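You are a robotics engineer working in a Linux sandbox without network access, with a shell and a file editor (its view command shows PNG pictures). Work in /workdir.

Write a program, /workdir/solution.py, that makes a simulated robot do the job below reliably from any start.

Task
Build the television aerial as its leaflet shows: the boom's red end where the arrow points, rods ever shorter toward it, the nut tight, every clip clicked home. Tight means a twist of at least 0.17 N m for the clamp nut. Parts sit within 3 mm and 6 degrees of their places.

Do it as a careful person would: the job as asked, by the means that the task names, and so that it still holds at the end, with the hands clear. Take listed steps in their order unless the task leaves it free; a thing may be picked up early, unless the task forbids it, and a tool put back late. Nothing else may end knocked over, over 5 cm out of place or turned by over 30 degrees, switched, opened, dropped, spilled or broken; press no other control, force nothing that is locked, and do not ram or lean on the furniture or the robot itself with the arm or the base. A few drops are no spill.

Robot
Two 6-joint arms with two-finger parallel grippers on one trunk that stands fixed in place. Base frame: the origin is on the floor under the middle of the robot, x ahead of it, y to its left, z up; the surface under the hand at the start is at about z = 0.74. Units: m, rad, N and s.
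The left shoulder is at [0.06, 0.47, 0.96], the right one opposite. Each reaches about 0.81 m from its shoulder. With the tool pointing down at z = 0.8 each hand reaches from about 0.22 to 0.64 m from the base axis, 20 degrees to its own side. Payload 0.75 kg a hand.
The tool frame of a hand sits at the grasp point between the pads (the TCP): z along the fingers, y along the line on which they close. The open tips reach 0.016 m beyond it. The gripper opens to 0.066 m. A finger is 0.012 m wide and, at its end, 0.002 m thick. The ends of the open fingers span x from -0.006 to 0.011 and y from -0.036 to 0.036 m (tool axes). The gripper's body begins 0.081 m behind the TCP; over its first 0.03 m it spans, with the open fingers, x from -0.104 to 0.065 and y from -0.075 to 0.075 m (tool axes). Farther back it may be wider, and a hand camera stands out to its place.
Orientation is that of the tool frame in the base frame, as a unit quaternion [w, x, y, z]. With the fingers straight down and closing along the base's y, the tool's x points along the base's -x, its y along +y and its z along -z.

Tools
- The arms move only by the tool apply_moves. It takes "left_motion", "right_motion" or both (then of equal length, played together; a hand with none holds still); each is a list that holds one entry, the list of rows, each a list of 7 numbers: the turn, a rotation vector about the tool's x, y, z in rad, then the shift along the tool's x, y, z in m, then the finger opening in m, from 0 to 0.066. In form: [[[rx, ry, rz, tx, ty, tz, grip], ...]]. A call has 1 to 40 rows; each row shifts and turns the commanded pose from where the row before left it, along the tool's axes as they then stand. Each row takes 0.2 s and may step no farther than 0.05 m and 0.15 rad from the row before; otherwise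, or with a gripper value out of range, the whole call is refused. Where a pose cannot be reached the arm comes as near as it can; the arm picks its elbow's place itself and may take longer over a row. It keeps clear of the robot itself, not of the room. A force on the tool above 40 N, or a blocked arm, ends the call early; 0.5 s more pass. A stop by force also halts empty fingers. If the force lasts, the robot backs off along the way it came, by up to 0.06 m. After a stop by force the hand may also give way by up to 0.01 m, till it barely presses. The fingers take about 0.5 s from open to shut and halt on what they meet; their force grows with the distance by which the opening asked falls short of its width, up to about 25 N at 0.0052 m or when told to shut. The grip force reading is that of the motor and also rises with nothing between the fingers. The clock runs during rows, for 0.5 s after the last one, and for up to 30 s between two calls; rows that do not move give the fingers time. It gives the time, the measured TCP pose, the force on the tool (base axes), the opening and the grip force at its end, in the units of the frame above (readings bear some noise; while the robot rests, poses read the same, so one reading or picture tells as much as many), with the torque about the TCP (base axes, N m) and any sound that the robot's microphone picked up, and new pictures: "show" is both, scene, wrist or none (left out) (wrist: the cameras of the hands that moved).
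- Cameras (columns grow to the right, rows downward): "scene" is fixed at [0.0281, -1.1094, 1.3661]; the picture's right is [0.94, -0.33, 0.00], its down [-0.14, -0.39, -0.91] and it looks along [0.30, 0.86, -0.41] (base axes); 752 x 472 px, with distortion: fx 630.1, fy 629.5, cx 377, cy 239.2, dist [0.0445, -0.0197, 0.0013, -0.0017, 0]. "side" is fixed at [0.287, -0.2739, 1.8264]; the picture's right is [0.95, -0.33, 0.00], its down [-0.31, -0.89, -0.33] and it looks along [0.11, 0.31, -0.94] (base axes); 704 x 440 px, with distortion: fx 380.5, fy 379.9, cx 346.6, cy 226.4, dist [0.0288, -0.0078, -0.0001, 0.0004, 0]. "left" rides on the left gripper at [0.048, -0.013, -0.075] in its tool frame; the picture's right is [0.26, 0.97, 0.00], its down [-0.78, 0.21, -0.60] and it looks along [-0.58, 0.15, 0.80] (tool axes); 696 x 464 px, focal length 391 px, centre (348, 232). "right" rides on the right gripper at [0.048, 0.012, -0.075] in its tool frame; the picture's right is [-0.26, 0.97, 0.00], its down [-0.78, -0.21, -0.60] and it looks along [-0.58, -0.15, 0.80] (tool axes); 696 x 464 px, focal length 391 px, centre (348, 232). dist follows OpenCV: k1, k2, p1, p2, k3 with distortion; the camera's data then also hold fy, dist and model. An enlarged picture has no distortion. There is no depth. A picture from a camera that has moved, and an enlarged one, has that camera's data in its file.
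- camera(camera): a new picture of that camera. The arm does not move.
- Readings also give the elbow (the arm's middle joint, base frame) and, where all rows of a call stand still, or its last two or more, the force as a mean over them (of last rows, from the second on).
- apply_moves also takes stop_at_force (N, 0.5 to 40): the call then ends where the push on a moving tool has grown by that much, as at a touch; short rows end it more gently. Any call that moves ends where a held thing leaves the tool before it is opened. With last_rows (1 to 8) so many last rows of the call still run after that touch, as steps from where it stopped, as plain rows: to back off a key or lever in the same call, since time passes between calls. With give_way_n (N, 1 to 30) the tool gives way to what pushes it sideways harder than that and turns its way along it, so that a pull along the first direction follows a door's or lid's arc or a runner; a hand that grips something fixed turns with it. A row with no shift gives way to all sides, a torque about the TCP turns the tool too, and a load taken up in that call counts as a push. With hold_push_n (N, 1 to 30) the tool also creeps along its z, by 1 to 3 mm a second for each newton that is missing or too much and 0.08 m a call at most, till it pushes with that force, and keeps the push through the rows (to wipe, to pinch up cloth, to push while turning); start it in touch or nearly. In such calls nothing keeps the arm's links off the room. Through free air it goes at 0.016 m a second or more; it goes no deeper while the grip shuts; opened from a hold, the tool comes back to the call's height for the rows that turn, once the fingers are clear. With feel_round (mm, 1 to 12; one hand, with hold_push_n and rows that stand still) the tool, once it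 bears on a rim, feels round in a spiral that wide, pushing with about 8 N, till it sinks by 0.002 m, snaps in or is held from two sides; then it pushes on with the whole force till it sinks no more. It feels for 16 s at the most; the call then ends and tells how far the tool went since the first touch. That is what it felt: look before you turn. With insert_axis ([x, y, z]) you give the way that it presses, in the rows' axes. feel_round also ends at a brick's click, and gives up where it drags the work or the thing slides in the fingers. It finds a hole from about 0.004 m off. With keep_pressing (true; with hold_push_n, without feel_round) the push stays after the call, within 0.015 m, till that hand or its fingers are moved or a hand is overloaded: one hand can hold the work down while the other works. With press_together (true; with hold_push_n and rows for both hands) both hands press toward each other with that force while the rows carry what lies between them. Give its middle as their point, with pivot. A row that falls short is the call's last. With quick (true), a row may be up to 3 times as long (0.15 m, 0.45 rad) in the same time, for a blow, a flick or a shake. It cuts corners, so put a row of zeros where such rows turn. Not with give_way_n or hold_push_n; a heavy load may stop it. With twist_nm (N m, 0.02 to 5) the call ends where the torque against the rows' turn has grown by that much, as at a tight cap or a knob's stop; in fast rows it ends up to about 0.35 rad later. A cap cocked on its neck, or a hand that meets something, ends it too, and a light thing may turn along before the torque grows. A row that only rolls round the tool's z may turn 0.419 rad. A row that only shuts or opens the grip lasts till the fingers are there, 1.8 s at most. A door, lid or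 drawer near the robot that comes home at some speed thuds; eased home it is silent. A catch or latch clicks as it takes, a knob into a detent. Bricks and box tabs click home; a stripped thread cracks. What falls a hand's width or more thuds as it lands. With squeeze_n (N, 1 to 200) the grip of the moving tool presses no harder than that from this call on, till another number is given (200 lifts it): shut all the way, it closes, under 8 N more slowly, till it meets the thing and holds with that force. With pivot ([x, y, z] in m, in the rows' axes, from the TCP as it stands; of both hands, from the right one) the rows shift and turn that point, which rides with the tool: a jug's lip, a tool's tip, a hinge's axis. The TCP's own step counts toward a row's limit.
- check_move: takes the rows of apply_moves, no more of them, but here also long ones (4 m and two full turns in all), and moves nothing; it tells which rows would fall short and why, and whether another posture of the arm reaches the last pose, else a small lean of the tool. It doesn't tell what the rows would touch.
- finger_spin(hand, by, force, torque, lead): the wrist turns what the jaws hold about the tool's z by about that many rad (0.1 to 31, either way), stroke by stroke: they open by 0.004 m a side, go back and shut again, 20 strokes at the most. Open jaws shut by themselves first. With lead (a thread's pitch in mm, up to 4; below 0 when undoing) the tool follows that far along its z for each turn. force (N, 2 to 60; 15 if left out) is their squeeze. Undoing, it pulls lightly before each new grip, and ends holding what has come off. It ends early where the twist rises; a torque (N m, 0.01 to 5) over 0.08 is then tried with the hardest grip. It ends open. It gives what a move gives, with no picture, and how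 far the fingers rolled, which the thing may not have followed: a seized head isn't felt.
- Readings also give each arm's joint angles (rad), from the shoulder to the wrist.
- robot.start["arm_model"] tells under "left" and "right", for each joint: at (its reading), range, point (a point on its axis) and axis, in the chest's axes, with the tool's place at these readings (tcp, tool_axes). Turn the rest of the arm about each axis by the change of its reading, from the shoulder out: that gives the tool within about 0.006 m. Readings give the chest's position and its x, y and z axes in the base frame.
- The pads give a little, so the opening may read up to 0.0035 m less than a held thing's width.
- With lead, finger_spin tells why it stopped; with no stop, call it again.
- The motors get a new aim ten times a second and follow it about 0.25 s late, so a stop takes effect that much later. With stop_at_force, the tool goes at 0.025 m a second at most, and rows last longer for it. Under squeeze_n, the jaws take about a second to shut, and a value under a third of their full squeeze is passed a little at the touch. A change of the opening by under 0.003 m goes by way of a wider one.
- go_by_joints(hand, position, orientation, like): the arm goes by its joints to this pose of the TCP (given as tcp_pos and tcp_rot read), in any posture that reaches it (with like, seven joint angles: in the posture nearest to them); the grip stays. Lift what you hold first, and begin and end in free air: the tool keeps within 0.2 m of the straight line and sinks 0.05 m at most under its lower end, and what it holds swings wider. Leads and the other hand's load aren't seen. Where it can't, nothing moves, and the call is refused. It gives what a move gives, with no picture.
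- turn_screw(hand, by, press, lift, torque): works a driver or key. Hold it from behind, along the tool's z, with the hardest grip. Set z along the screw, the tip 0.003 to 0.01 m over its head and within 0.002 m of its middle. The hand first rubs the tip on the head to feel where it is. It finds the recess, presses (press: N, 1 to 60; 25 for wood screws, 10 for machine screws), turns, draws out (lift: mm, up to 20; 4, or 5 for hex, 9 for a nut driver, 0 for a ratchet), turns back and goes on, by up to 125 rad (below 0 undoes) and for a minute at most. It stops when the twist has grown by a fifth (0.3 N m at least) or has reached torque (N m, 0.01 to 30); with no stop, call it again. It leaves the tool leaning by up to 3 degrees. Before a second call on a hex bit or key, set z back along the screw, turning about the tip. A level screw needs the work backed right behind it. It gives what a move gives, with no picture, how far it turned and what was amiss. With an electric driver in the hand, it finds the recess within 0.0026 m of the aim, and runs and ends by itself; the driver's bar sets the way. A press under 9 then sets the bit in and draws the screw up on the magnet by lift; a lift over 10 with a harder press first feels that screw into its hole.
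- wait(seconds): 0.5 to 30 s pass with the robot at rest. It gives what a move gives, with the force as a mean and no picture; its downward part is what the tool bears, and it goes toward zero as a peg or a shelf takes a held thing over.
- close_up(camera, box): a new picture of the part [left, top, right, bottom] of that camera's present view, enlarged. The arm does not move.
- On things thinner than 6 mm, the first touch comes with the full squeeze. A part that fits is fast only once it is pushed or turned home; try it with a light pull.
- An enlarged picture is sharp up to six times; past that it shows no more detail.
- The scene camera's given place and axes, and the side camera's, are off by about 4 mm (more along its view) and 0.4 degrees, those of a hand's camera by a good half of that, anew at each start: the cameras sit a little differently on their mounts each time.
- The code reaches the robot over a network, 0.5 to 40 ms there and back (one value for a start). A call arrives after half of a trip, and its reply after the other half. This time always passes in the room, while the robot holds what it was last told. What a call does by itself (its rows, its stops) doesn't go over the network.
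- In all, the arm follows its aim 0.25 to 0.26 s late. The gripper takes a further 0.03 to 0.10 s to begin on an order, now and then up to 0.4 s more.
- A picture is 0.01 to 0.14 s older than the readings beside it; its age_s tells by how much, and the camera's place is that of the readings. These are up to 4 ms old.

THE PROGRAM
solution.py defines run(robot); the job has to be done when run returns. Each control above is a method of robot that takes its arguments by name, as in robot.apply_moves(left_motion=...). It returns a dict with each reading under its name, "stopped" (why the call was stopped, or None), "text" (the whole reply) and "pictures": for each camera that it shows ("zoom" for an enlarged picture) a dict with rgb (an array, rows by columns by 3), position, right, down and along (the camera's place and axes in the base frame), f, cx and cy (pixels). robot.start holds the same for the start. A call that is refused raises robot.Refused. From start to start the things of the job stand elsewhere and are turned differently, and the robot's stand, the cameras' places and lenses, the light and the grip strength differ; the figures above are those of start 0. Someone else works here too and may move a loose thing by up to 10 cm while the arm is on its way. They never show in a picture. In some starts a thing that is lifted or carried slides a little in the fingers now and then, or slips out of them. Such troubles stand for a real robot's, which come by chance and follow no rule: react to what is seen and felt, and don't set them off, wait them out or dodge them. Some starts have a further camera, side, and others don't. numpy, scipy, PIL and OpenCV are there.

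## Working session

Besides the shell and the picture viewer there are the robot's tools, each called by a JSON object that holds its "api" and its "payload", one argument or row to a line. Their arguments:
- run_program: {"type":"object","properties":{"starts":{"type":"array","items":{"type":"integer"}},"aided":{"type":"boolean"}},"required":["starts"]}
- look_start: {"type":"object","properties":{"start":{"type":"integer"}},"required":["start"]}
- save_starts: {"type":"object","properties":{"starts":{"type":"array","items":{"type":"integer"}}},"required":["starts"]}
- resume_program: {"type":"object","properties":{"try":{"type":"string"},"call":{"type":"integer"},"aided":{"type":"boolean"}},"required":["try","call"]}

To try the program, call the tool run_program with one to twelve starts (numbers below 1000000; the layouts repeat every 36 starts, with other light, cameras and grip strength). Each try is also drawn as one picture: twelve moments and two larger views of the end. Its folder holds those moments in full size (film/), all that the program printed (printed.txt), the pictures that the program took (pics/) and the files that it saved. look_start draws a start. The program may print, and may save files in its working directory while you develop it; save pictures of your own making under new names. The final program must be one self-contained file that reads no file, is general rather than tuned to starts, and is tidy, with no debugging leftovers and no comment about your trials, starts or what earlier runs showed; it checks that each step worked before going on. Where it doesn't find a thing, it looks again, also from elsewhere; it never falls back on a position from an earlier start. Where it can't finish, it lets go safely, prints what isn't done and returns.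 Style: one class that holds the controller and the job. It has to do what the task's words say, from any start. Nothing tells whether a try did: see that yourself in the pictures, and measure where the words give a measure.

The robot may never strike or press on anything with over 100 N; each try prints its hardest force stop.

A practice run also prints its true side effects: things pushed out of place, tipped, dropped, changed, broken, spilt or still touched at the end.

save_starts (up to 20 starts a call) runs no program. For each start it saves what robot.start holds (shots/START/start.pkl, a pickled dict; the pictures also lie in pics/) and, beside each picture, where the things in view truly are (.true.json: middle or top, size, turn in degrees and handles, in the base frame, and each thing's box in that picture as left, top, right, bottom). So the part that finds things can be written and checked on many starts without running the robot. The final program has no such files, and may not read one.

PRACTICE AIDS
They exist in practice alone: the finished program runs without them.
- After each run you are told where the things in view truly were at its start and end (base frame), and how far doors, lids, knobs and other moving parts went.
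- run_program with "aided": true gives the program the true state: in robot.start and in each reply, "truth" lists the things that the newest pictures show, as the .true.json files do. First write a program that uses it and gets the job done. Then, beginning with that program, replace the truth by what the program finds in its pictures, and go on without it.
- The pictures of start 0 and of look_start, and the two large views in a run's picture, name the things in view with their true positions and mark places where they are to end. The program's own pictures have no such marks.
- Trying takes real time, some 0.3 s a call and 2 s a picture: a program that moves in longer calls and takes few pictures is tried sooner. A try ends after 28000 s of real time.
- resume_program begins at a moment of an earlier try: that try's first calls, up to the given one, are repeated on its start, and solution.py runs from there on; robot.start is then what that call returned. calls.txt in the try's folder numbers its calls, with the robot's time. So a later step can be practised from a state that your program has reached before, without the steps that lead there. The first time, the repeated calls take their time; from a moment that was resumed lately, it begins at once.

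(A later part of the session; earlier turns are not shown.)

```bash
cd /workdir; cat src/57_find.py src/58_search.py src/40_motion.py
```

```text
    # ---------------------------------------------------------- finding parts

    def plan_view(self, views, height):
        """The views merged into one picture of the bench from above, sharp at this height, and one of their edges."""
        total, count = np.zeros((*BENCH.shape[:2], 4), np.float32), np.zeros(BENCH.shape[:2], np.float32)
        for view in views:
            pixels = np.float32(self.project(view, BENCH + Z * height))
            inside = cv2.erode(self.free_mask(view), np.ones((7, 7)), borderValue=0)
            weight = cv2.remap(cv2.blur(inside, (15, 15)) * (inside > 0), pixels, None, cv2.INTER_LINEAR) / 255
            weight = np.float32(weight / ((BENCH + Z * height - view.camera[:3, 3]) ** 2).sum(2) ** 2)
            layers = np.dstack([self.colours(view), cv2.blur(self.edges(view).max(0), (3, 3))])
            total += weight[..., None] * cv2.remap(layers, pixels, None, cv2.INTER_LINEAR)
            count += weight
        total /= np.maximum(count, 1e-3)[..., None]
        edges = total[..., 3] / 255
        return Record(picture=total[..., :3].copy(), edges=edges, known=count > 1, threaded=self.threaded(edges))

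    @staticmethod
    def threaded(edges):
        """How much each place looks like a plain block with a rod coming out on both sides."""
        def along(first, last, aside=0):
            kernel = np.zeros((53, 53), np.float32)
            cv2.line(kernel, *(np.int32(26.5 + axes @ [length, aside]) for length in (first, last)), 1)
            return cv2.filter2D(edges, -1, kernel / kernel.sum())

        best = np.zeros_like(edges)
        for angle in np.linspace(0, np.pi, 30, endpoint=False):
            axes = turn(Z * angle)[:2, :2]
            around = np.maximum(along(-3, 3), (along(-24, 24, 6) + along(-24, 24, -6)) / 2)
            best = np.maximum(best, np.minimum(along(8, 24), along(-8, -24)) - around)
        return best

    @staticmethod
    def spots(mark, plans, allowed):
        """Places where the paint of a landmark stands out, the most striking first."""
        size, best = mark.size / CELL, np.zeros(BENCH.shape[:2], np.float32)
        for plan in plans:
            like = likeness(plan.picture, mark.paint, True) * plan.known
            blurred = cv2.GaussianBlur(np.log(plan.picture + 20), None, size / 3)
            xx, yy, xy = (cv2.Sobel(blurred, -1, *order) * size ** 2 / 4 for order in ((2, 0), (0, 2), (1, 1)))
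            blob = np.sqrt(np.maximum((xx * yy - xy ** 2).sum(2), 0)).clip(0, 0.6)
            inner, outer = (cv2.GaussianBlur(like, None, size * share) for share in (0.3, 0.9))
            striking = np.maximum(inner - outer, 0) + inner * blob
            if mark.on_rod:
                striking = striking / 4 + inner * cv2.GaussianBlur(plan.threaded, None, 1) * 4
            best = np.maximum(best, striking)
        best *= allowed
        peaks = np.argwhere((best == cv2.dilate(best, np.ones((9, 9)))) & (best > 0.05))
        return BENCH[tuple(peaks[np.argsort(-best[tuple(peaks.T)])].T)]

    def edges(self, view):
        """For each of eight directions, how much each pixel is on an edge that faces that way."""
        if "edges" not in view.cache:
            image = cv2.GaussianBlur(self.colours(view), None, 0.7)
            across, down = (cv2.Sobel(image, -1, *order) / 4 for order in ((1, 0), (0, 1)))
            a, b, c = ((first * second).mean(2) for first, second in ((across, across), (down, down), (across, down)))
            strength = np.hypot(a - b, 2 * c)
            merit = strength / (strength + image.mean(2) + 20)
            angle = np.arctan2(2 * c, a - b)
            view.cache["edges"] = np.uint8([255 * merit * np.maximum(np.cos(angle - step * np.pi / 4), 0) ** 2
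                                            for step in range(8)])
        return view.cache["edges"]

    def edge_maps(self, view, paint):
        """For each direction, how near each pixel is to an edge of this paint."""
        if paint not in view.cache:
            like = cv2.dilate(likeness(self.colours(view), paint), np.ones((3, 3)))
            maps = [cv2.blur(cv2.dilate(np.uint8(edges * like), np.ones((3, 3))), (3, 3)) for edges in self.edges(view)]
            view.cache[paint] = np.where(self.free_mask(view), maps, BLANK).astype(np.uint8)
        return view.cache[paint]

    def scan(self, shape, poses, shifts, views):
        """How well the silhouette of a shape meets edges, at each of these poses with each of these shifts."""
        along = shape.end - shape.start
        lengths = np.linalg.norm(along, axis=1) * np.sqrt(PAINT_TRUST[shape.paint])
        edges = np.flatnonzero(lengths > 0.0012)
        middles, scores = (shape.start + shape.end)[edges] / 2, np.zeros((len(poses), len(shifts)))
        axes, places = poses[:, :3, :3], poses[:, :3, 3]
        for view in views:
            eyes = np.einsum("nji,nj->ni", axes, view.camera[:3, 3] - places)
            first, second = (eyes @ normals[edges].T > (normals[edges] * middles).sum(1)
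                             for normals in (shape.first, shape.second))
            which, edge = np.nonzero((first != second) | (first & shape.flat[edges]))
            points = np.einsum("nij,nj->ni", axes[which], middles[edge]) + places[which]
            pixels = self.project(view, points)
            run = self.project(view, points + np.einsum("nij,nj->ni", axes[which], along[edges[edge]]) * 0.1) - pixels
            weights = np.linalg.norm(run, axis=1) * 10 * np.sqrt(PAINT_TRUST[shape.paint[edges[edge]]])
            direction = np.round(np.arctan2(run[:, 0], -run[:, 1]) * 8 / np.pi).astype(int) % 8
            middle = np.median(points, axis=0)
            offsets = np.round(self.project(view, middle + shifts) - self.project(view, middle)).astype(int)
            inside = np.all((pixels + offsets.min(0) > 0) & (pixels + offsets.max(0) < view.size - 1), axis=1)
            width, height = view.size
            index = (direction * height + np.round(pixels[:, 1]).astype(int)) * width + np.round(pixels[:, 0]).astype(int)
            for paint in np.unique(shape.paint):
                chosen = np.flatnonzero(inside & (shape.paint[edges[edge]] == paint))
                values = self.edge_maps(view, paint).ravel()[index[chosen, None] + offsets @ [1, width]]
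                totals = csr_matrix((weights[chosen], (which[chosen], np.arange(len(chosen)))), (len(poses), len(chosen)))
                scores += totals @ (values - np.float32(BLANK))
        return scores / 255

    def best_views(self, views, point, count=4):
        """The views that show a point most clearly."""
        def worth(view):
            around = self.project(view, point + 0.015 * np.array([X, Y, -X, -Y, 0 * Z]))
            free = cv2.remap(self.free_mask(view), np.float32(around)[None], None, cv2.INTER_NEAREST).mean() / 255
            return free ** 2 / np.linalg.norm(point - view.camera[:3, 3]) * (free > 0.5)

        return [view for view in sorted(views, key=worth, reverse=True)[:count] if worth(view)]

    def guesses(self, part, shape, spot, scene):
        """The likeliest poses of a part with its landmark near a spot, for each way that it can lie, with scores."""
        step = min(0.005 / np.linalg.norm(shape.skin[:, :2] - part.landmark.point[:2], axis=1).max(), 0.2)
        reach = np.arange(-part.landmark.reach, part.landmark.reach + 0.001, 0.0025)
        shifts = np.array([(x, y, z) for x in reach for y in reach for z in scene.floors])
        views, found = self.best_views(scene.views, spot + Z * (self.table + 0.015), 3), []
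        for up in (Z, *part.sides, *part.slants):
            resting, poses = turn(upright(up)), []
            level = self.table - (shape.skin @ resting[2]).min()
            span = 2 * np.pi / len(part.turns) if abs(up[2]) == 1 else 2 * np.pi
            for angle in np.linspace(0, span, int(span / step) + 1, endpoint=False):
                axes = turn(Z * angle) @ resting
                poses.append(frame((spot - axes @ part.landmark.point) * [1, 1, 0] + Z * level, axes))
            scores = self.scan(shape, np.array(poses), shifts, views)
            found += self.distinct([(row.max(), shifted(pose, shifts[row.argmax()]))
                                    for pose, row in zip(poses, scores)], 2)
        return found

    @staticmethod
    def distinct(guesses, count):
        """The best few of these scored poses that differ from each other."""
        found = []
        for score, pose in sorted(guesses, key=lambda guess: -guess[0]):
            if all(np.linalg.norm(difference(pose, other) / np.repeat([0.008, 0.3], 3)) > 1 for _, other in found):
                found.append((score, pose))
                if len(found) == count:
                    break
        return found

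    @staticmethod
    def lying_weight(part, pose, shift, lean, yaw):
        """The weight of the pose of a part that lies on the bench. The boom lies flat on its long faces."""
        weight = weight_of(shift, [lean, lean, yaw])
        weight[3:, 3:] += (part.name == "boom") * np.outer(pose[:3, 0], pose[:3, 0]) / 0.005 ** 2
        return weight

    def refine(self, part, shape, pose, views):
        """Fits a guess, lying level or aslant, and says how much of the pictures that explains."""
        around, results = self.bodies(*self.family(part)), []
        views = views if shape.radius > 0.1 else self.best_views(views, apply(pose, shape.centre), 5)
        for lean, reaches in ((0.15, (8, 6, 4, 3)), (0.004, (6, 4, 3)))[:1 + (np.linalg.norm(lean_of(pose)) < 0.01)]:
            found = self.fit(shape, pose, views, self.lying_weight(part, pose, 0.004, lean, 0.15), around, reaches)
            found.merit = (1.1 if lean < 0.1 else 1) * (found.met.sum() - 0.2 * found.shown.sum())
            results.append(found)
        return max(results, key=lambda found: found.merit)

    def scene_of(self, views, floors=FLOORS):
        """Views, the heights at which things may lie in them, and their plan views at such heights."""
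        plans = [self.plan_view(views, self.table + floor + 0.009) for floor in floors]
        return Record(views=views, floors=floors, plans=plans)

    def has_its_colour(self, part, pose, views):
        """Whether the block of a rod has its own colour, rather than that of another rod."""
        point = apply(pose, part.landmark.point)
        paints = [other.landmark.paint for other in self.parts.values() if other.landmark.on_rod]
        patches = [cv2.getRectSubPix(view.rgb, (5, 5), self.project(view, point).tolist()) * self.gain(view)
                   for view in self.best_views(views, point)]
        votes = likeness(np.reshape(patches, (-1, 1, 3)), paints).sum(0)
        return paints[votes.argmax()] == part.landmark.paint

    def find(self, part, scene, allowed, seeds=(), effort=1):
        """Looks for a part in the allowed cells and at the seeds, notes its pose and says whether it is there."""
        shape, allowed = self.whole_shape(part), np.uint8(allowed)
        for view in scene.views:
            view.cache = {key: kept for key, kept in view.cache.items() if isinstance(key, str) or key in shape.paint}
        for other in self.parts.values():
            if other.pose is not None and other.name not in [member.name for member in self.family(part)]:
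                allowed[cells_of(apply(other.pose, other.shape.skin))] = 0
        for mirage in part.mirages:
            allowed[np.linalg.norm((BENCH - mirage)[..., :2], axis=2) < 0.02] = 0
        spots = self.spots(part.landmark, scene.plans, cv2.erode(allowed, np.ones((3, 3))))
        guesses = [guess for spot in (*seeds, *spots[:part.landmark.tries * effort])
                   for guess in self.guesses(part, shape, spot * [1, 1, 0], scene)
                   if not part.landmark.on_rod or self.has_its_colour(part, guess[1], scene.views)]
        guesses = self.distinct(guesses, 8 + 4 * effort)
        results = [self.refine(part, shape, pose, scene.views) for score, pose in guesses if score > 0.4 * guesses[0][0]]
        self.found = (spots, guesses, results)  #DEV
        others = [apply(pose, other.centre) for other, pose in self.bodies(*self.family(part), *self.fixtures.values())]
        best = max((found for found in results if found.score > part.landmark.score and all(
            np.linalg.norm(apply(found.pose, part.shape.centre) - centre) > 0.01 for centre in others)),
            key=lambda found: found.merit, default=None)
        if best:
            self.note('find', part, best, np.zeros(1))  #DEV
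            self.put(part, best.pose)
            part.lost = False
        return best is not None

    def find_fixture(self, fixture, scene):
        """Finds a board by its paint and its outline."""
        plan, shape, guesses = scene.plans[0], fixture.shape, []
        logs = np.log(plan.picture + 8) - PAINT_TABLE[shape.paint[0], :3]
        like = np.exp(-(logs.mean(2) / 0.35) ** 2 - (logs.std(2) / 0.05) ** 2) * plan.known
        for angle in np.radians(np.arange(-20, 20.5)):
            inside, outline = np.zeros((2, 201, 201), np.float32)
            corners = shape.high * [(1, 1, 0), (-1, 1, 0), (-1, -1, 0), (1, -1, 0)] @ turn(Z * angle).T
            corners = np.int32(corners[:, 1::-1] / CELL + 100.5)
            cv2.fillConvexPoly(inside, corners, 1)
            cv2.polylines(outline, [corners], True, 1, 2)
            response = (cv2.filter2D(like, -1, inside) * cv2.filter2D(plan.edges.clip(0, 0.3), -1, outline)
                        * (BENCH[..., 0] < 0.6))
            place = BENCH[np.unravel_index(response.argmax(), response.shape)]
            guesses.append((response.max(), frame(place + Z * self.table, turn(Z * angle))))
        found = self.fit(shape, max(guesses, key=lambda guess: guess[0])[1], scene.views,
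                         weight_of([0.006, 0.006, 0.002], [0.004, 0.004, 0.03]), self.bodies(fixture), (12, 8, 5, 3))
        self.note('fixture', fixture, found, np.zeros(1))  #DEV
        self.found = found  #DEV
        if found.score > 0.35:
            fixture.pose = frame([*found.pose[:2, 3], self.table], turn(Z * heading(found.pose)))

    def zone(self):
        """The cells of the bench that belong to this job, up to the leaflet."""
        x, y = BENCH[..., 0], np.abs(BENCH[..., 1] - self.station)
        return (y < 0.49) & (x < np.where(y < 0.23, 0.68, 0.78))

    def find_bench(self, scene):
        """Finds the foot, and with it the height of the bench, and the fixtures; says whether all are there."""
        foot, fixtures = self.parts["foot"], self.fixtures
        if foot.pose is None and not any(self.find(foot, scene, self.zone(), effort=effort) for effort in (1, 4)):
            return False
        self.table = foot.pose[2, 3]
        for fixture in fixtures.values():
            if fixture.pose is None:
                self.find_fixture(fixture, scene)
        if any(fixture.pose is None for fixture in fixtures.values()):
            return False
        self.station = (fixtures["pink mat"].pose[1, 3] + fixtures["cream mat"].pose[1, 3]) / 2
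        return True

    def find_parts(self, scene):
        """Looks for each part that is missing: first on its own side of the bench, then all over."""
        bar = apply(self.fixtures["pink mat"].pose, [-0.124, 0, 0])
        missing = [part for part in self.parts.values() if part.pose is None]
        for part in sorted(missing, key=lambda part: (part.landmark.on_rod, -part.shape.radius)):
            side = 0 if part.name == "boom" else 1 if "director" in part.name else -1
            usual = self.zone() & (side * (BENCH[..., 1] - self.station) > -0.13) & (part.name != "washer")
            if not self.find(part, scene, usual, [bar] * (part.name == "washer")):
                self.find(part, scene, self.zone(), effort=4)
        washer, mat = self.parts["washer"], self.fixtures["pink mat"]
        if washer.pose is not None and np.linalg.norm((washer.pose[:3, 3] - bar)[:2]) < 0.005:
            mat.pose = shifted(mat.pose, (washer.pose[:3, 3] - bar) * [1, 1, 0])

    def look_over(self):
        """Calibrates the arms and finds everything, looking again from elsewhere for what is missing."""
        views = self.survey()
        self.calibrate(views)
        for turned in (0.7, -0.5, None):
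            scene = self.scene_of(views)
            if self.find_bench(scene):
                self.find_parts(scene)
                if turned is None or all(part.pose is not None for part in self.parts.values()):
                    return
            if turned is not None:
                views = self.survey(0.0, turned)
        raise RuntimeError("the foot, the mats and the cradle are not all to be seen")

    def look_around(self, point, ways):
        """Views of the places around a point, with the hand that is nearer to it."""
        arm = min(self.arms.values(), key=lambda arm: np.linalg.norm(arm.shoulder - point))
        facing, views = np.arctan2(*(point - arm.shoulder)[1::-1]), []
        for ahead, aside, yaw, lean in ways:
            target = (point + turn(Z * facing) @ [ahead, aside, 0]) * [1, 1, 0] + Z * self.table
            goal = self.viewpoint(arm, target, 0.27, facing + yaw, lean)
            goal = shifted(goal, Z * max(self.top() + 0.05 - goal[2, 3], 0))
            self.travel(arm, goal, OPEN, show="wrist")
            views.append(self.latest_view(arm))
        return views

    def search(self, part):
        """Looks for a part around where it was last, then over the whole bench."""
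        floors = FLOORS if part.base else FLOORS[:1]
        self.sited &= part.base is not None
        if part.pose is not None:
            last = apply(part.pose, part.landmark.point)
            near = np.linalg.norm((BENCH - last)[..., :2], axis=2) < 0.13 + part.shape.radius
            views = self.look_around(last, CLOSE_LOOKS)
            if part.fitting is not None and self.sits_home(part, views):
                part.lost = False
                return
            part.fitting, self.tight = None, self.tight and part.name != "nut"
            if self.find(part, self.scene_of(views, floors), near & self.zone(), [last], effort=2):
                return
            part.mirages.append(last)
        for turned in (0.3, -0.5):
            for arm in self.arms.values():
                self.park(arm)
            scene = self.scene_of(self.survey(max(self.top() - self.table - 0.08, 0), turned), floors)
            if self.find(part, scene, self.zone(), effort=4):
                return
            part.mirages.clear()
        raise RuntimeError(f"the {part.name} is nowhere to be seen")

    # ------------------------------------------------------------ kinematics

    def read(self, reply):
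        """Takes in the readings of a reply."""
        self.reply = reply
        for hand, arm in self.arms.items():
            joints = np.delete(reply[hand + "_joint angles"], 2) * JOINT_SIGNS[hand]
            miss = reply[hand + "_tcp_pos"] - arm.shoulder - chain(joints)[0][:3, 3]
            moves = jacobian(joints)[:3]
            arm.joints = joints + moves.T @ np.linalg.solve(moves @ moves.T + 0.2 * np.eye(3), miss)
            arm.width = reply[hand + "_width"]
            arm.tool = self.tool_pose(arm, arm.joints)
            if arm.held:
                self.put(arm.held, arm.tool @ arm.hold)
        for self.sound in re.findall(r"\b(?:snap|pop)", " ".join(re.findall("heard.*", reply["text"]))):
            self.clicks += 1 if self.sound == "snap" else -1
            if self.sound == "pop":
                self.loose_place = min(self.arms.values(), key=lambda arm: arm.tool[2, 3]).tool[:3, 3]

    @staticmethod
    def joint_error(joints, calibration):
        return calibration[:6] + np.r_[0, calibration[12:], 0] * gravity_load(joints)

    def tool_pose(self, arm, joints, calibration=None):
        """Where the tool truly is at these joint readings."""
        calibration = arm.calibration if calibration is None else calibration
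        return shifted(chain(joints + self.joint_error(joints, calibration))[0], arm.shoulder)

    @staticmethod
    def camera_mount(arm, calibration=None):
        return nudged(np.eye(4), (arm.calibration if calibration is None else calibration)[6:12]) @ arm.mount

    @staticmethod
    def within_reach(arm, tool):
        """The pose, drawn level toward the shoulder as far as the arm needs."""
        wrist = tool[:3, 3] - tool[:3, 2] * WRIST - arm.shoulder
        excess = max(np.hypot(*wrist[:2]) - np.sqrt(REACH ** 2 - wrist[2] ** 2), 0)
        return shifted(tool, -excess * unit(wrist * [1, 1, 0]))

    def joints_for(self, arm, tool):
        """The joint readings at which the tool truly has this pose, or comes nearest to it."""
        joints = solve_joints(self.within_reach(arm, tool)[:3, 3] - arm.shoulder, tool[:3, :3])
        joints -= self.joint_error(joints - arm.calibration[:6], arm.calibration)
        return np.clip(wrap(joints), JOINT_LOW, JOINT_HIGH)

    # ---------------------------------------------------------------- motion

    def trace(self, arm, goals, pace=0.042):
        """Joint angles, one set a row, along straight lines through the goal poses."""
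        path = [arm.joints]
        for goal in goals:
            first, last = path[-1], self.joints_for(arm, goal)
            origin, end = self.tool_pose(arm, first), self.tool_pose(arm, last)
            shift = end[:3, 3] - origin[:3, 3]
            between = [chain(first + share * (last - first))[0] for share in np.linspace(0, 1, 5)]
            angle = sum(np.linalg.norm(difference(a, b)[3:]) for a, b in zip(between, between[1:]))
            count = int(np.ceil(max(np.linalg.norm(shift) / pace, angle / min(0.135, 5 * pace), 1)))
            shares = list(np.arange(1, count + 1) / count)
            if goal is goals[-1] and max(np.linalg.norm(shift), angle / 5) / count > 0.012:
                shares.insert(-1, 1 - 0.2 / count)
            for share in shares:
                blend = first + share * (last - first)
                joints = self.joints_for(arm, frame(origin[:3, 3] + share * shift, self.tool_pose(arm, blend)[:3, :3]))
                joints[5] = np.clip(blend[5] + wrap(joints[5] - blend[5]), JOINT_LOW[5], JOINT_HIGH[5])
                path.append(joints)
        return path[1:]

    @staticmethod
    def rows_for(arm, path, rest):
        """Rows that lead each motor's aim by its dead band; the last goal, its lead, and each joint's last stroke.

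        To rest, the aims end in the middle of the dead band, where the joints do not creep."""
        joints, slack = arm.joints, arm.slack
        pose, strokes, aims, rows = chain(joints + slack)[0], np.zeros(6), [], []
        for goal in path:
            change = np.where(np.abs(goal - joints) > 0.0004, goal - joints, 0)
            strokes = np.where(change * strokes < 0, 0, strokes) + change
            slack = np.where(change == 0, slack, np.where(change < 0, *dead_band(goal)))
            if not aims and np.abs(slack - arm.slack).max() > 0.008:
                aims.append(joints + slack)
            joints = joints + change
            aims.append(joints + slack)
        if rest:
            slack = dead_band(joints).mean(0)
            aims += [aims[-1], aims[-1], joints + slack]
        for aim in aims:
            step, pose = inverse(pose) @ chain(aim)[0], chain(aim)[0]
            rotation, shift = turn_vector(step), step[:3, 3]
            count = int(max(np.linalg.norm(shift) / 0.0495, np.linalg.norm(rotation) / 0.149)) + 1
            for index in range(count):
                local = turn(rotation * index / count).T @ shift / count
                rows.append([*map(float, rotation / count), *map(float, local), float(arm.opening)])
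        return rows, joints, slack, strokes

    def follow(self, paths, touching=False, rest=False, show="none", **options):
        """Plays a joint path for each hand given."""
        plans = {hand: self.rows_for(self.arms[hand], path, rest) for hand, path in paths.items()}
        length = max(len(plan[0]) for plan in plans.values())
        for first in range(0, length, 40):
            motions = {}
            for hand, (rows, *_) in plans.items():
                still = [[0.0] * 6 + [float(self.arms[hand].opening)]] * (length - len(rows))
                motions[hand + "_motion"] = [(rows + still)[first:first + 40]]
            self.read(self.robot.apply_moves(**motions, show=show if first + 40 >= length else "none", **options))
            if self.reply["stopped"]:
                break
        for hand, (_, goal, lead, strokes) in plans.items():
            arm = self.arms[hand]
            band, short = dead_band(arm.joints), goal - arm.joints
            arm.slack, arm.parked = lead + short, False
            if self.reply["stopped"]:
                arm.slack = band.mean(0)
            elif not touching:
                has_moved = (strokes != 0) & (np.abs(strokes) - short * np.sign(strokes) > 0.001)
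                arm.slack = np.where(has_moved, lead + np.clip(0.7 * short, -0.005, 0.005),
                                     np.clip(arm.slack, band[0] - 0.005, band[1] + 0.005))
        if self.reply["stopped"] and "twist_nm" not in options:
            raise RuntimeError(f"the arm was stopped: {self.reply['stopped']}")

    def move(self, arm, *goals, opening=None, pace=0.042, **options):
        if opening is not None:
            arm.opening = min(opening, OPEN)
        self.follow({arm.hand: self.trace(arm, goals, pace)}, **options)

    def set_opening(self, arm, opening, rows=1, **options):
        arm.opening = min(opening, OPEN)
        self.follow({arm.hand: [arm.joints] * rows}, touching=True, **options)

    def relax(self, arm):
        """Stops pressing on whatever the tool touches."""
        self.follow({arm.hand: [arm.joints]}, touching=True, rest=True)

    def settle(self, arm, goal, tolerance=0.0012, tries=3):
        """Goes gently to a pose close by, again where the arm's scatter leaves it too far off."""
        for _ in range(tries):
            self.move(arm, goal, pace=0.008, rest=True)
            self.say('   settle', difference(goal, arm.tool) * 1e3)  #DEV
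            if np.abs(difference(goal, arm.tool)[:3]).max() < tolerance:
                return
```

```bash
cd /workdir; cat src/08_gripper.py; cat tips.py; cat rep.sh; cat seq.py; cat off.py | head -80; cat why.py
```

```text
def finger_pieces(side, gap=0.0):
    """A finger's blade, base and knuckle, in the tool's axes."""
    def section(x0, x1, y0, y1, z):
        return [(x, side * (y + gap / 2), z) for x, y in ((x0, y0), (x1, y0), (x1, y1), (x0, y1))]

    waist = section(-21.3, 18.4, 5.45, 26.2, -36.6)
    return (solid(section(-1.75, 8.3, 0, 1.55, 16.05), waist, "black"),
            solid(waist, section(-25, 26, 6.5, 24, -68), "black"),
            prism(circle(19, (18.4, -50), 16), 1, (side * (5.3 + gap / 2), side * (24 + gap / 2)), "black"))


FINGERS = {side: shape_of(*finger_pieces(side)) for side in (-1, 1)}
PAD_MIDDLE, FINGER_END = 0.0033, 0.016
# The rail, the motor, the camera and the housing opposite it.
PALM = shape_of(block(50, 150, (-105, -78), "black"), block(70, 70, (-200, -105), "black"),
                block((25, 66), 56, (-100, -66), "black"), block((-106, -25), 60, (-150, -100), "black"))


def lowest_of_hand(tools, openings):
    """The heights of the lowest points of the fingers and of the palm, at each of these tool poses."""
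    ups, heights = tools[..., 2, :3], tools[..., 2, 3]
    lower = np.stack([ups[..., 0], -np.abs(ups[..., 1]), ups[..., 2]], -1)
    fingers = (lower @ np.vstack(FINGERS[1].corners[:2]).T).min(-1) + lower[..., 1] * openings / 2
    return heights + fingers, heights + (ups @ np.vstack(PALM.corners).T).min(-1)
from off import *
import re
for d in sorted(glob.glob(f'runs/{sys.argv[1]}_*')):
    B=builder(d); last=None; lows=0; out=[]
    for l in open(d+'/log.txt'):
        if '] seat ' in l: lows=0; rest=''
        m=re.search(r' f(\d+) hold (.*) v ',l)
        if m: last=int(m[1])
        m=re.search(r'sight .* \[(.*)\]',l)
        if m and float(m[1].split()[2])<2.5: lows+=1
        if '] rests' in l: rest='RESTS'
        if 'DONE' in l and any(k in l for k in sys.argv[2:]):
            what,part,la,found=getfit(B,last); v=pickle.load(open(f'{d}/views/{la[1][-1]:03d}.pkl','rb')); arm=B.arms[v['hand']]
            tool=B.tool_pose(arm,v['joints']); rel=inverse(found.pose)@tool
            c=apply(rel,[[PAD_MIDDLE-.006,0,FINGER_END],[PAD_MIDDLE+.006,0,FINGER_END]])[:,2]*1e3
            out.append('%4.1f %4.1f lean %2.0f lows %2d %s %s %s'%(c.min(),c.max(),np.degrees(np.pi-tilt(rel)),lows,rest,d[9:],part.name))
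    print('\n'.join(out))
#!/bin/bash
# rep.sh RUN : short report of a batch
for d in runs/$1_*; do echo "== $d $(tail -1 $d/log.txt | cut -c1-70) done:$(grep -c DONE $d/log.txt) sights:$(grep -c sight $d/log.txt)"; grep "TROUBLE\|pop\|thud\|crack\|press\|Error\|MISSING \['\|stopped\|torques" $d/log.txt | grep -v "torque grew" | cut -c1-150 | head -${2:-12}; done
import sys,re
run,a,b=sys.argv[1],int(sys.argv[2]),int(sys.argv[3])
R={}
for l in open(f'runs/{run}/readings.txt'):
    c=int(l.split()[0][1:]); R[c]=l
for l in open(f'runs/{run}/log.txt'):
    m=re.match(r'\[\S+ c(\d+)\] (.*)',l)
    if m and a<=int(m[1])<=b and (len(sys.argv)>4 or not re.search(r' f\d+ |SAVED|settle',l)):
        t=m[2][:110]
        if 'sight' in t:
            r=R[int(m[1])] if int(m[1]) in R else R[int(m[1])-1]; g=re.findall(r'\[[^\]]*\]',r); t='S '+t[t.index('['):]+' tcp'+g[0]+' F'+g[1]+' '+r.split(' w ')[1].strip()
        print(m[1],re.sub(' +',' ',t))
"""offline helper: load dev views, states and fits.  python3 off.py RUN f1 f2 ... draws fits (vN = plain view) to tmp/m.png"""
import pickle, numpy as np, cv2, sys, glob, time, os
import lib; from lib import *
from mont import mont
np.set_printoptions(precision=2, suppress=True, linewidth=200)
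class Off(AerialBuilder):
    def say(self,*a): print(*[('%.3g' % x if isinstance(x, float) else x) for x in a])
    def note(self,what,part,found,step): print(what,part.name,found.met.round(),found.shown.round(),step*1e3)
def rundir(run): return run if os.path.isdir(str(run)) else sorted(glob.glob(f'/workdir/runs/{run}*'))[0]
def builder(run,state=None):
    run=rundir(run); B=Off.__new__(Off); B.parts=make_parts(); B.fixtures=make_fixtures(); B.run=run
    S=pickle.load(open(f'{run}/states/{state}.pkl' if state else f'{run}/state.pkl','rb'))
    for n,d in S.pop('parts').items(): vars(B.parts[n]).update(d)
    for n,p in S.pop('fixtures',{}).items(): B.fixtures[n].pose=p if isinstance(p,np.ndarray) else None
    vars(B).update(S)
    for a in B.arms.values(): a.held=B.parts[a.held] if a.held else None
    return B
def load(B,n):
    d=pickle.load(open(f'{B.run}/views/{n:03d}.pkl','rb')); arm=B.arms[d['hand']]
    arm.joints,arm.width=d['joints'],d['width']
    rgb=cv2.imread(f'{B.run}/views/{n:03d}.png')[...,::-1].copy()
    v=B.view_of(arm,dict(rgb=rgb,f=d['f'],cx=d['centre'][0]+.5,cy=d['centre'][1]+.5)); v.n=n
    return v
def draw(B,v,bodies,occ=(),g=.8,scale=1,im=None,col=(0,255,0)):
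    if im is None:
        im=(255*(v.rgb[...,::-1]/255.)**g).astype(np.uint8).copy()
        if scale!=1: im=cv2.resize(im,None,fx=scale,fy=scale,interpolation=cv2.INTER_CUBIC)
    for sh,po in bodies:
        o=B.outline(sh,po,v,5/scale); o=pick(o,~B.hidden(v,o.world,list(bodies)+list(occ)+v.blockers))
        for p,r in zip((o.pixels+.5)*scale-.5,o.rim): cv2.circle(im,tuple(int(x) for x in np.round(p*16)),10,col if r else (255,255,0),-1,cv2.LINE_AA,4)
    return im
def getfit(B,k):
    what,name,poses,last,found=pickle.load(open(f'{B.run}/fits/{k}.pkl','rb'))
    for n,(p,f) in poses.items(): B.parts[n].pose,B.parts[n].fitting=p,f
    part=B.parts[name]; return what,part,last,found
def showfit(B,k,scale=1,crop=False):
    what,part,last,found=getfit(B,k); v=load(B,last[1][-1])
    if part.pose is None: part.pose=found.pose
    im=draw(B,v,[(B.whole_shape(part),found.seen[-1])],B.bodies(*B.family(part)),scale=scale)
    if crop:
        c=(B.project(v,apply(v.tool,[0.003,0,.015]) if what=='hold' or len(B.family(part))>1 else apply(found.seen[-1],part.shape.centre))*scale).astype(int)
        im=cv2.getRectSubPix(im,(696,464),(float(c[0]),float(c[1])))
    cv2.putText(im,f'f{k} {what} {part.name} v{v.n} {found.met[-1]:.0f}/{found.shown[-1]:.0f}',(4,16),0,.55,(0,255,255),2); return im
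if __name__=='__main__':
    B=builder(sys.argv[1]); ims=[]
    for a in sys.argv[2:]:
        ims.append(f'{B.run}/views/{int(a[1:]):03d}.png' if a[0]=='v' else showfit(B,int(a[1:]),3,True) if a[0]=='z' else showfit(B,int(a.lstrip('f'))))
    mont(ims,'tmp/m.png',2 if len(ims)<5 else 3,696 if len(ims)<5 else 600)
from off import *
def why(B,n):
    k=B.parts[n]; B.level(k); g=B.pickups(k); print(n,k.pose[:3,3]*1e3,np.degrees(tilt(k.pose)),'table',B.table,'pickups',len(g.cost),g.cost[:3])
    oth=B.bodies(k)
    for i in range(min(len(g.cost),6)):
        gr=pick(g,i); t=k.pose@gr.tool
        print('  ',B.approach(k,gr,oth),'self',B.hand_gap(t,gr.width+.004,[(k.shape,k.pose)])*1e3,'closed',B.hand_gap(t,gr.width-.002,oth)*1e3,[(m,round(B.way_in(t,gr.width+.007,[(o.shape,o.pose)])*1e3,1)) for m,o in {**B.parts,**B.fixtures}.items() if o is not k and o.pose is not None and B.way_in(t,gr.width+.007,[(o.shape,o.pose)])<.003][:4])
    s=B.seats(k,B.parts['foot'].pose); c=B.strain(s,g); print('   seat min',c.min() if c.size else None)
if __name__=='__main__':
    B=builder(sys.argv[1],sys.argv[2]); why(B,sys.argv[3])
    k=B.parts[sys.argv[3]]; g=B.pickups(k); oth=B.bodies(k)
    if len(sys.argv)>4:
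        c=[(i,B.approach(k,pick(g,i),oth)[0]+g.cost[i]) for i in range(len(g.cost))]; print('finite',[(i,round(x,1)) for i,x in c if x<99][:30])
    p=B.route(k); p=p[1] if isinstance(p,tuple) else p; print('route',p.cost,p.arm.hand,p.rest is None,(k.pose@p.grip.tool)[:3,:3],p.opening)
```

```bash
cd /workdir; export OMP_NUM_THREADS=1; python3 tips.py 038 director refl | head -90
```

```text
10.7 11.0 lean  1 lows  9  start1 red director
10.6 10.6 lean  0 lows  3  start1 brown director
11.5 13.1 lean  8 lows  2  start1 orange director
10.7 12.3 lean  8 lows  2  start1 yellow director
12.3 12.4 lean  0 lows  2  start1 green director
13.1 13.1 lean  0 lows  2  start1 blue director
12.8 12.9 lean  1 lows  2  start1 purple director
12.0 12.1 lean  1 lows  1  start1 grey director
10.9 11.0 lean  1 lows  8  start1 low reflector
11.4 13.1 lean  8 lows  3  start1 high reflector

 9.2 16.3 lean 36 lows 12 RESTS start14 red director
12.1 12.3 lean  1 lows 12 RESTS start14 red director
12.4 12.4 lean  1 lows  2  start17 red director
12.1 12.1 lean  0 lows  2  start17 brown director
 8.5 15.9 lean 38 lows  6 RESTS start17 orange director
 9.5 12.6 lean 15 lows 14 RESTS start17 yellow director
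 9.4 11.1 lean  8 lows 14 RESTS start17 green director
10.5 16.7 lean 31 lows 10 RESTS start17 blue director
12.8 13.0 lean  1 lows  2  start17 purple director
12.4 12.4 lean  0 lows  1  start17 grey director
12.9 13.0 lean  0 lows  2  start17 low reflector
12.2 12.3 lean  0 lows  2  start17 high reflector
11.1 11.3 lean  1 lows  2  start2 red director
13.0 13.1 lean  1 lows  5  start2 brown director
11.1 15.6 lean 22 lows  1  start2 orange director
11.4 14.4 lean 15 lows  1  start2 yellow director
11.3 17.0 lean 28 lows  7 RESTS start2 green director
12.6 12.6 lean  0 lows  1  start2 blue director
10.0 11.1 lean  5 lows  4  start2 purple director
12.5 12.5 lean  0 lows  2  start2 grey director
11.4 11.4 lean  0 lows  2  start2 low reflector
11.9 12.0 lean  0 lows  2  start2 high reflector
12.3 12.6 lean  1 lows  2  start3 red director
12.1 12.2 lean  1 lows  2  start3 brown director
 7.5 13.6 lean 30 lows 13 RESTS start3 orange director
10.1 13.4 lean 16 lows  2  start3 yellow director
11.1 12.7 lean  8 lows  2  start3 green director
12.8 13.0 lean  1 lows  2  start3 blue director
12.0 12.1 lean  1 lows  1  start3 purple director
11.8 11.8 lean  0 lows  2  start3 grey director
11.2 11.3 lean  1 lows  1  start3 low reflector
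11.8 12.0 lean  1 lows  3  start3 high reflector
 9.0  9.0 lean  1 lows 12 RESTS start5 red director
13.3 13.4 lean  0 lows  5  start5 brown director
11.1 12.8 lean  8 lows  1  start5 orange director
 8.0 11.4 lean 17 lows 12 RESTS start5 yellow director
10.4 12.2 lean  8 lows  2  start5 green director
 7.2  8.9 lean  8 lows  5 RESTS start5 blue director
11.4 11.6 lean  1 lows  9  start5 purple director
12.7 12.9 lean  1 lows  2  start5 grey director
11.0 11.0 lean  0 lows  2  start6 red director
13.7 13.9 lean  1 lows  3  start6 brown director
 8.9 15.0 lean 31 lows 13 RESTS start6 orange director
11.1 14.2 lean 15 lows  3  start6 yellow director
 8.8 14.7 lean 30 lows  6 RESTS start6 green director
11.4 13.0 lean  8 lows  2  start6 blue director
12.0 12.1 lean  1 lows  1  start6 purple director
11.9 11.9 lean  0 lows  2  start6 grey director
```

```bash
cd /workdir; export OMP_NUM_THREADS=1; for p in red blue; do grep -n -A14 "seat $p director" runs/038_start5/log.txt | cut -c1-150; echo; done; python3 seq.py 038_start5 85 104 all
```

```text
269:[664.0 c288] seat red director right 0.702 [   0.2    0.4 -100. ]
270-[671.5 c290]  f135 track red director v [114] 0.52 of 149 [-0.5 -0.6 -1.3  0.3 -0.2 -2.3]
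271-[672.9 c291]  f136 track red director v [114, 115] 0.51 of 207 [-0.5 -1.   0.5 -1.2  0.6  3.5]
272-[674.9 c292]    settle [ 0.7 -2.   0.2 -1.4 -1.2 -2.5]
273-[676.5 c293]    settle [ 1.5 -0.6  1.7  1.  -2.5 -2.6]
274-[678.2 c294]    settle [ 1.6 -0.3  3.1 -1.7 -1.  -2.5]
275-[679.4 c295] gripped red director 10.9 12 32.7
276-[679.4 c295]    off [ 0.1  1.9 -2.9 -2.6  1.   2.4]
277-[680.9 c296]  f137 hold red director v [116] 0.53 of 229 [-0.3 -0.4 -0.3 -0.1 -3.8  0.4]
278-[689.5 c298]  f138 hold red director v [117] 0.53 of 216 [ 0.3 -0.  -0.2  7.9 -5.1  2.6]
279-[689.5 c298]  f139 track foot v [117] 0.59 of 889 [-0.  -0.6  1.5 -2.5  4.5  2.5]
280-[689.5 c298] sight red director [-3.4  1.2 33.2  5.4 15.  -3. ]
281-[690.8 c300]  f140 hold red director v [118] 0.54 of 219 [ 0.  -0.  -0.   0.6  0.6 -0.4]
282-[690.8 c300]  f141 track foot v [117, 118] 0.59 of 847 [-0.   0.5 -0.5  1.7 -1.8 -3.5]
283-[690.8 c300] sight red director [ 0.6  1.1 19.2  0.6  2.5  3.8]

552:[1020.7 c518] seat blue director left 2.03 [ 13.1   1.6 -99.1]
553-[1023.5 c519]  f289 track blue director v [212] 0.59 of 138 [ 0.7 -0.2 -1.9  1.   1.2 -2.4]
554-[1024.8 c520]  f290 track blue director v [212, 213] 0.56 of 198 [-0.   0.4  1.3 -1.6  1.9  1.6]
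555-[1026.7 c521]    settle [ 0.2 -0.6  1.8  3.2  1.5 -4.8]
556-[1028.2 c522]    settle [ 2.  -0.7  1.9  1.8 -7.9  0.2]
557-[1029.7 c523]    settle [ 1.5 -0.7  2.7  1.1 -6.  -1.8]
558-[1030.9 c524] gripped blue director 11.1 12 33.1
559-[1030.9 c524]    off [ 2.4  1.  -3.1 -2.2  5.6  1.3]
560-[1032.4 c525]  f291 hold blue director v [214] 0.50 of 220 [ -0.3   0.4  -1.   -1.5 -13.9   2.2]
561-[1035.8 c527]  f292 hold blue director v [215] 0.53 of 216 [ 0.   0.  -0.  -4.  -0.5 -3.6]
562-[1035.8 c527]  f293 track foot v [215] 0.58 of 1018 [-0.  -0.4 -1.9  0.5  0.6 -2. ]
563-[1035.8 c527] sight blue director [-0.1  0.7 35.5 -5.3 10.9  4.9]
564-[1037.2 c529]  f294 hold blue director v [216] 0.52 of 213 [ 0.  -0.  -0.   0.8 -0.4  0.5]
565-[1037.2 c529]  f295 track foot v [215, 216] 0.58 of 892 [ 0.1  0.2  0.2  0.8  3.1 -0.1]
566-[1037.2 c529] sight blue director [ 1.  -0.5 15.5 -2.   0.4 -6.1]

85  f44 track knob v [49, 50] 0.74 of 103 [ 0.2 0.7 -0.8 -0.8 -4.5 15.2]
86  settle [ 0.6 -0.5 -0.2 -2.2 -1.6 -4.4]
87 gripped knob 19.7 22 32.9
87  off [ 0.3 0.3 0.1 -1.1 -0. 3.9]
88  f45 hold knob v [51] 0.58 of 115 [-0.1 -0.1 -0.7 -1.4 24.2 -0.3]
90  f46 hold knob v [52] 0.75 of 116 [ 0. -0. -0.2 -0.1 -38.8 -0.5]
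90  f47 track foot v [52] 0.59 of 562 [ 0.3 -0.3 1. -3.9 3.9 3.6]
90 S [ 1.4 -2.6 37.6 -7.4 40. 2.2] tcp[460.7 -70.7 820.4] F[3.8 2.8 3.8] 19.7 33
92  f48 hold knob v [53] 0.73 of 116 [-0. -0. 0. 1.4 -0.6 -0.4]
92  f49 track foot v [52, 53] 0.62 of 599 [ 0.1 -0.2 0. -0.2 1.7 -1.1]
92 S [ 2. -0.8 21. 2.6 3. 1.8] tcp[461.2 -72.5 803.7] F[-15. -15.8 1.3] 19.7 33
94  f50 hold knob v [54] 0.74 of 116 [-0. -0. 0. -0.2 -0.4 -0. ]
94  f51 track foot v [53, 54] 0.60 of 608 [-0.2 0.3 -0.1 -0.3 -3.4 1.1]
94 S [ 1. -0.5 18.5 1.5 -3.5 2.1] tcp[461.9 -72.3 801.2] F[-15.3 -14.7 0.9] 19.7 33
96  f52 hold knob v [55] 0.76 of 104 [ 0. 0. 0. -1. 0.7 0.1]
96  f53 track foot v [54, 55] 0.59 of 632 [-0.6 -0.6 -2.5 -1.1 5.9 0.6]
96 S [-0.8 -0.5 8.6 -7.3 4.4 -0.4] tcp[463.3 -72.6 788.5] F[3.2 4.5 4. ] 19.7 33
98  ROBOT ['heard: snap']
99  f54 hold knob v [56] 0.60 of 84 [-0.3 -0.1 0.2 2.3 -7.4 0. ]
99  f55 track foot v [55, 56] 0.33 of 652 [ 1.1 0.5 1.9 2.1 -28.1 -2.2]
99 TROUBLE the foot is not where it was
99 SAVED real 333 cpu 48 MB 503
100  ROBOT ['heard: pop', 'stopped in row 6 (right hand): the force on the tool passed its limit at 40 N (the re
100 TROUBLE the arm was stopped: stopped in row 6 (right hand): the force on the tool passed its limit at 40 N (th
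100 SAVED real 335 cpu 48 MB 503
```

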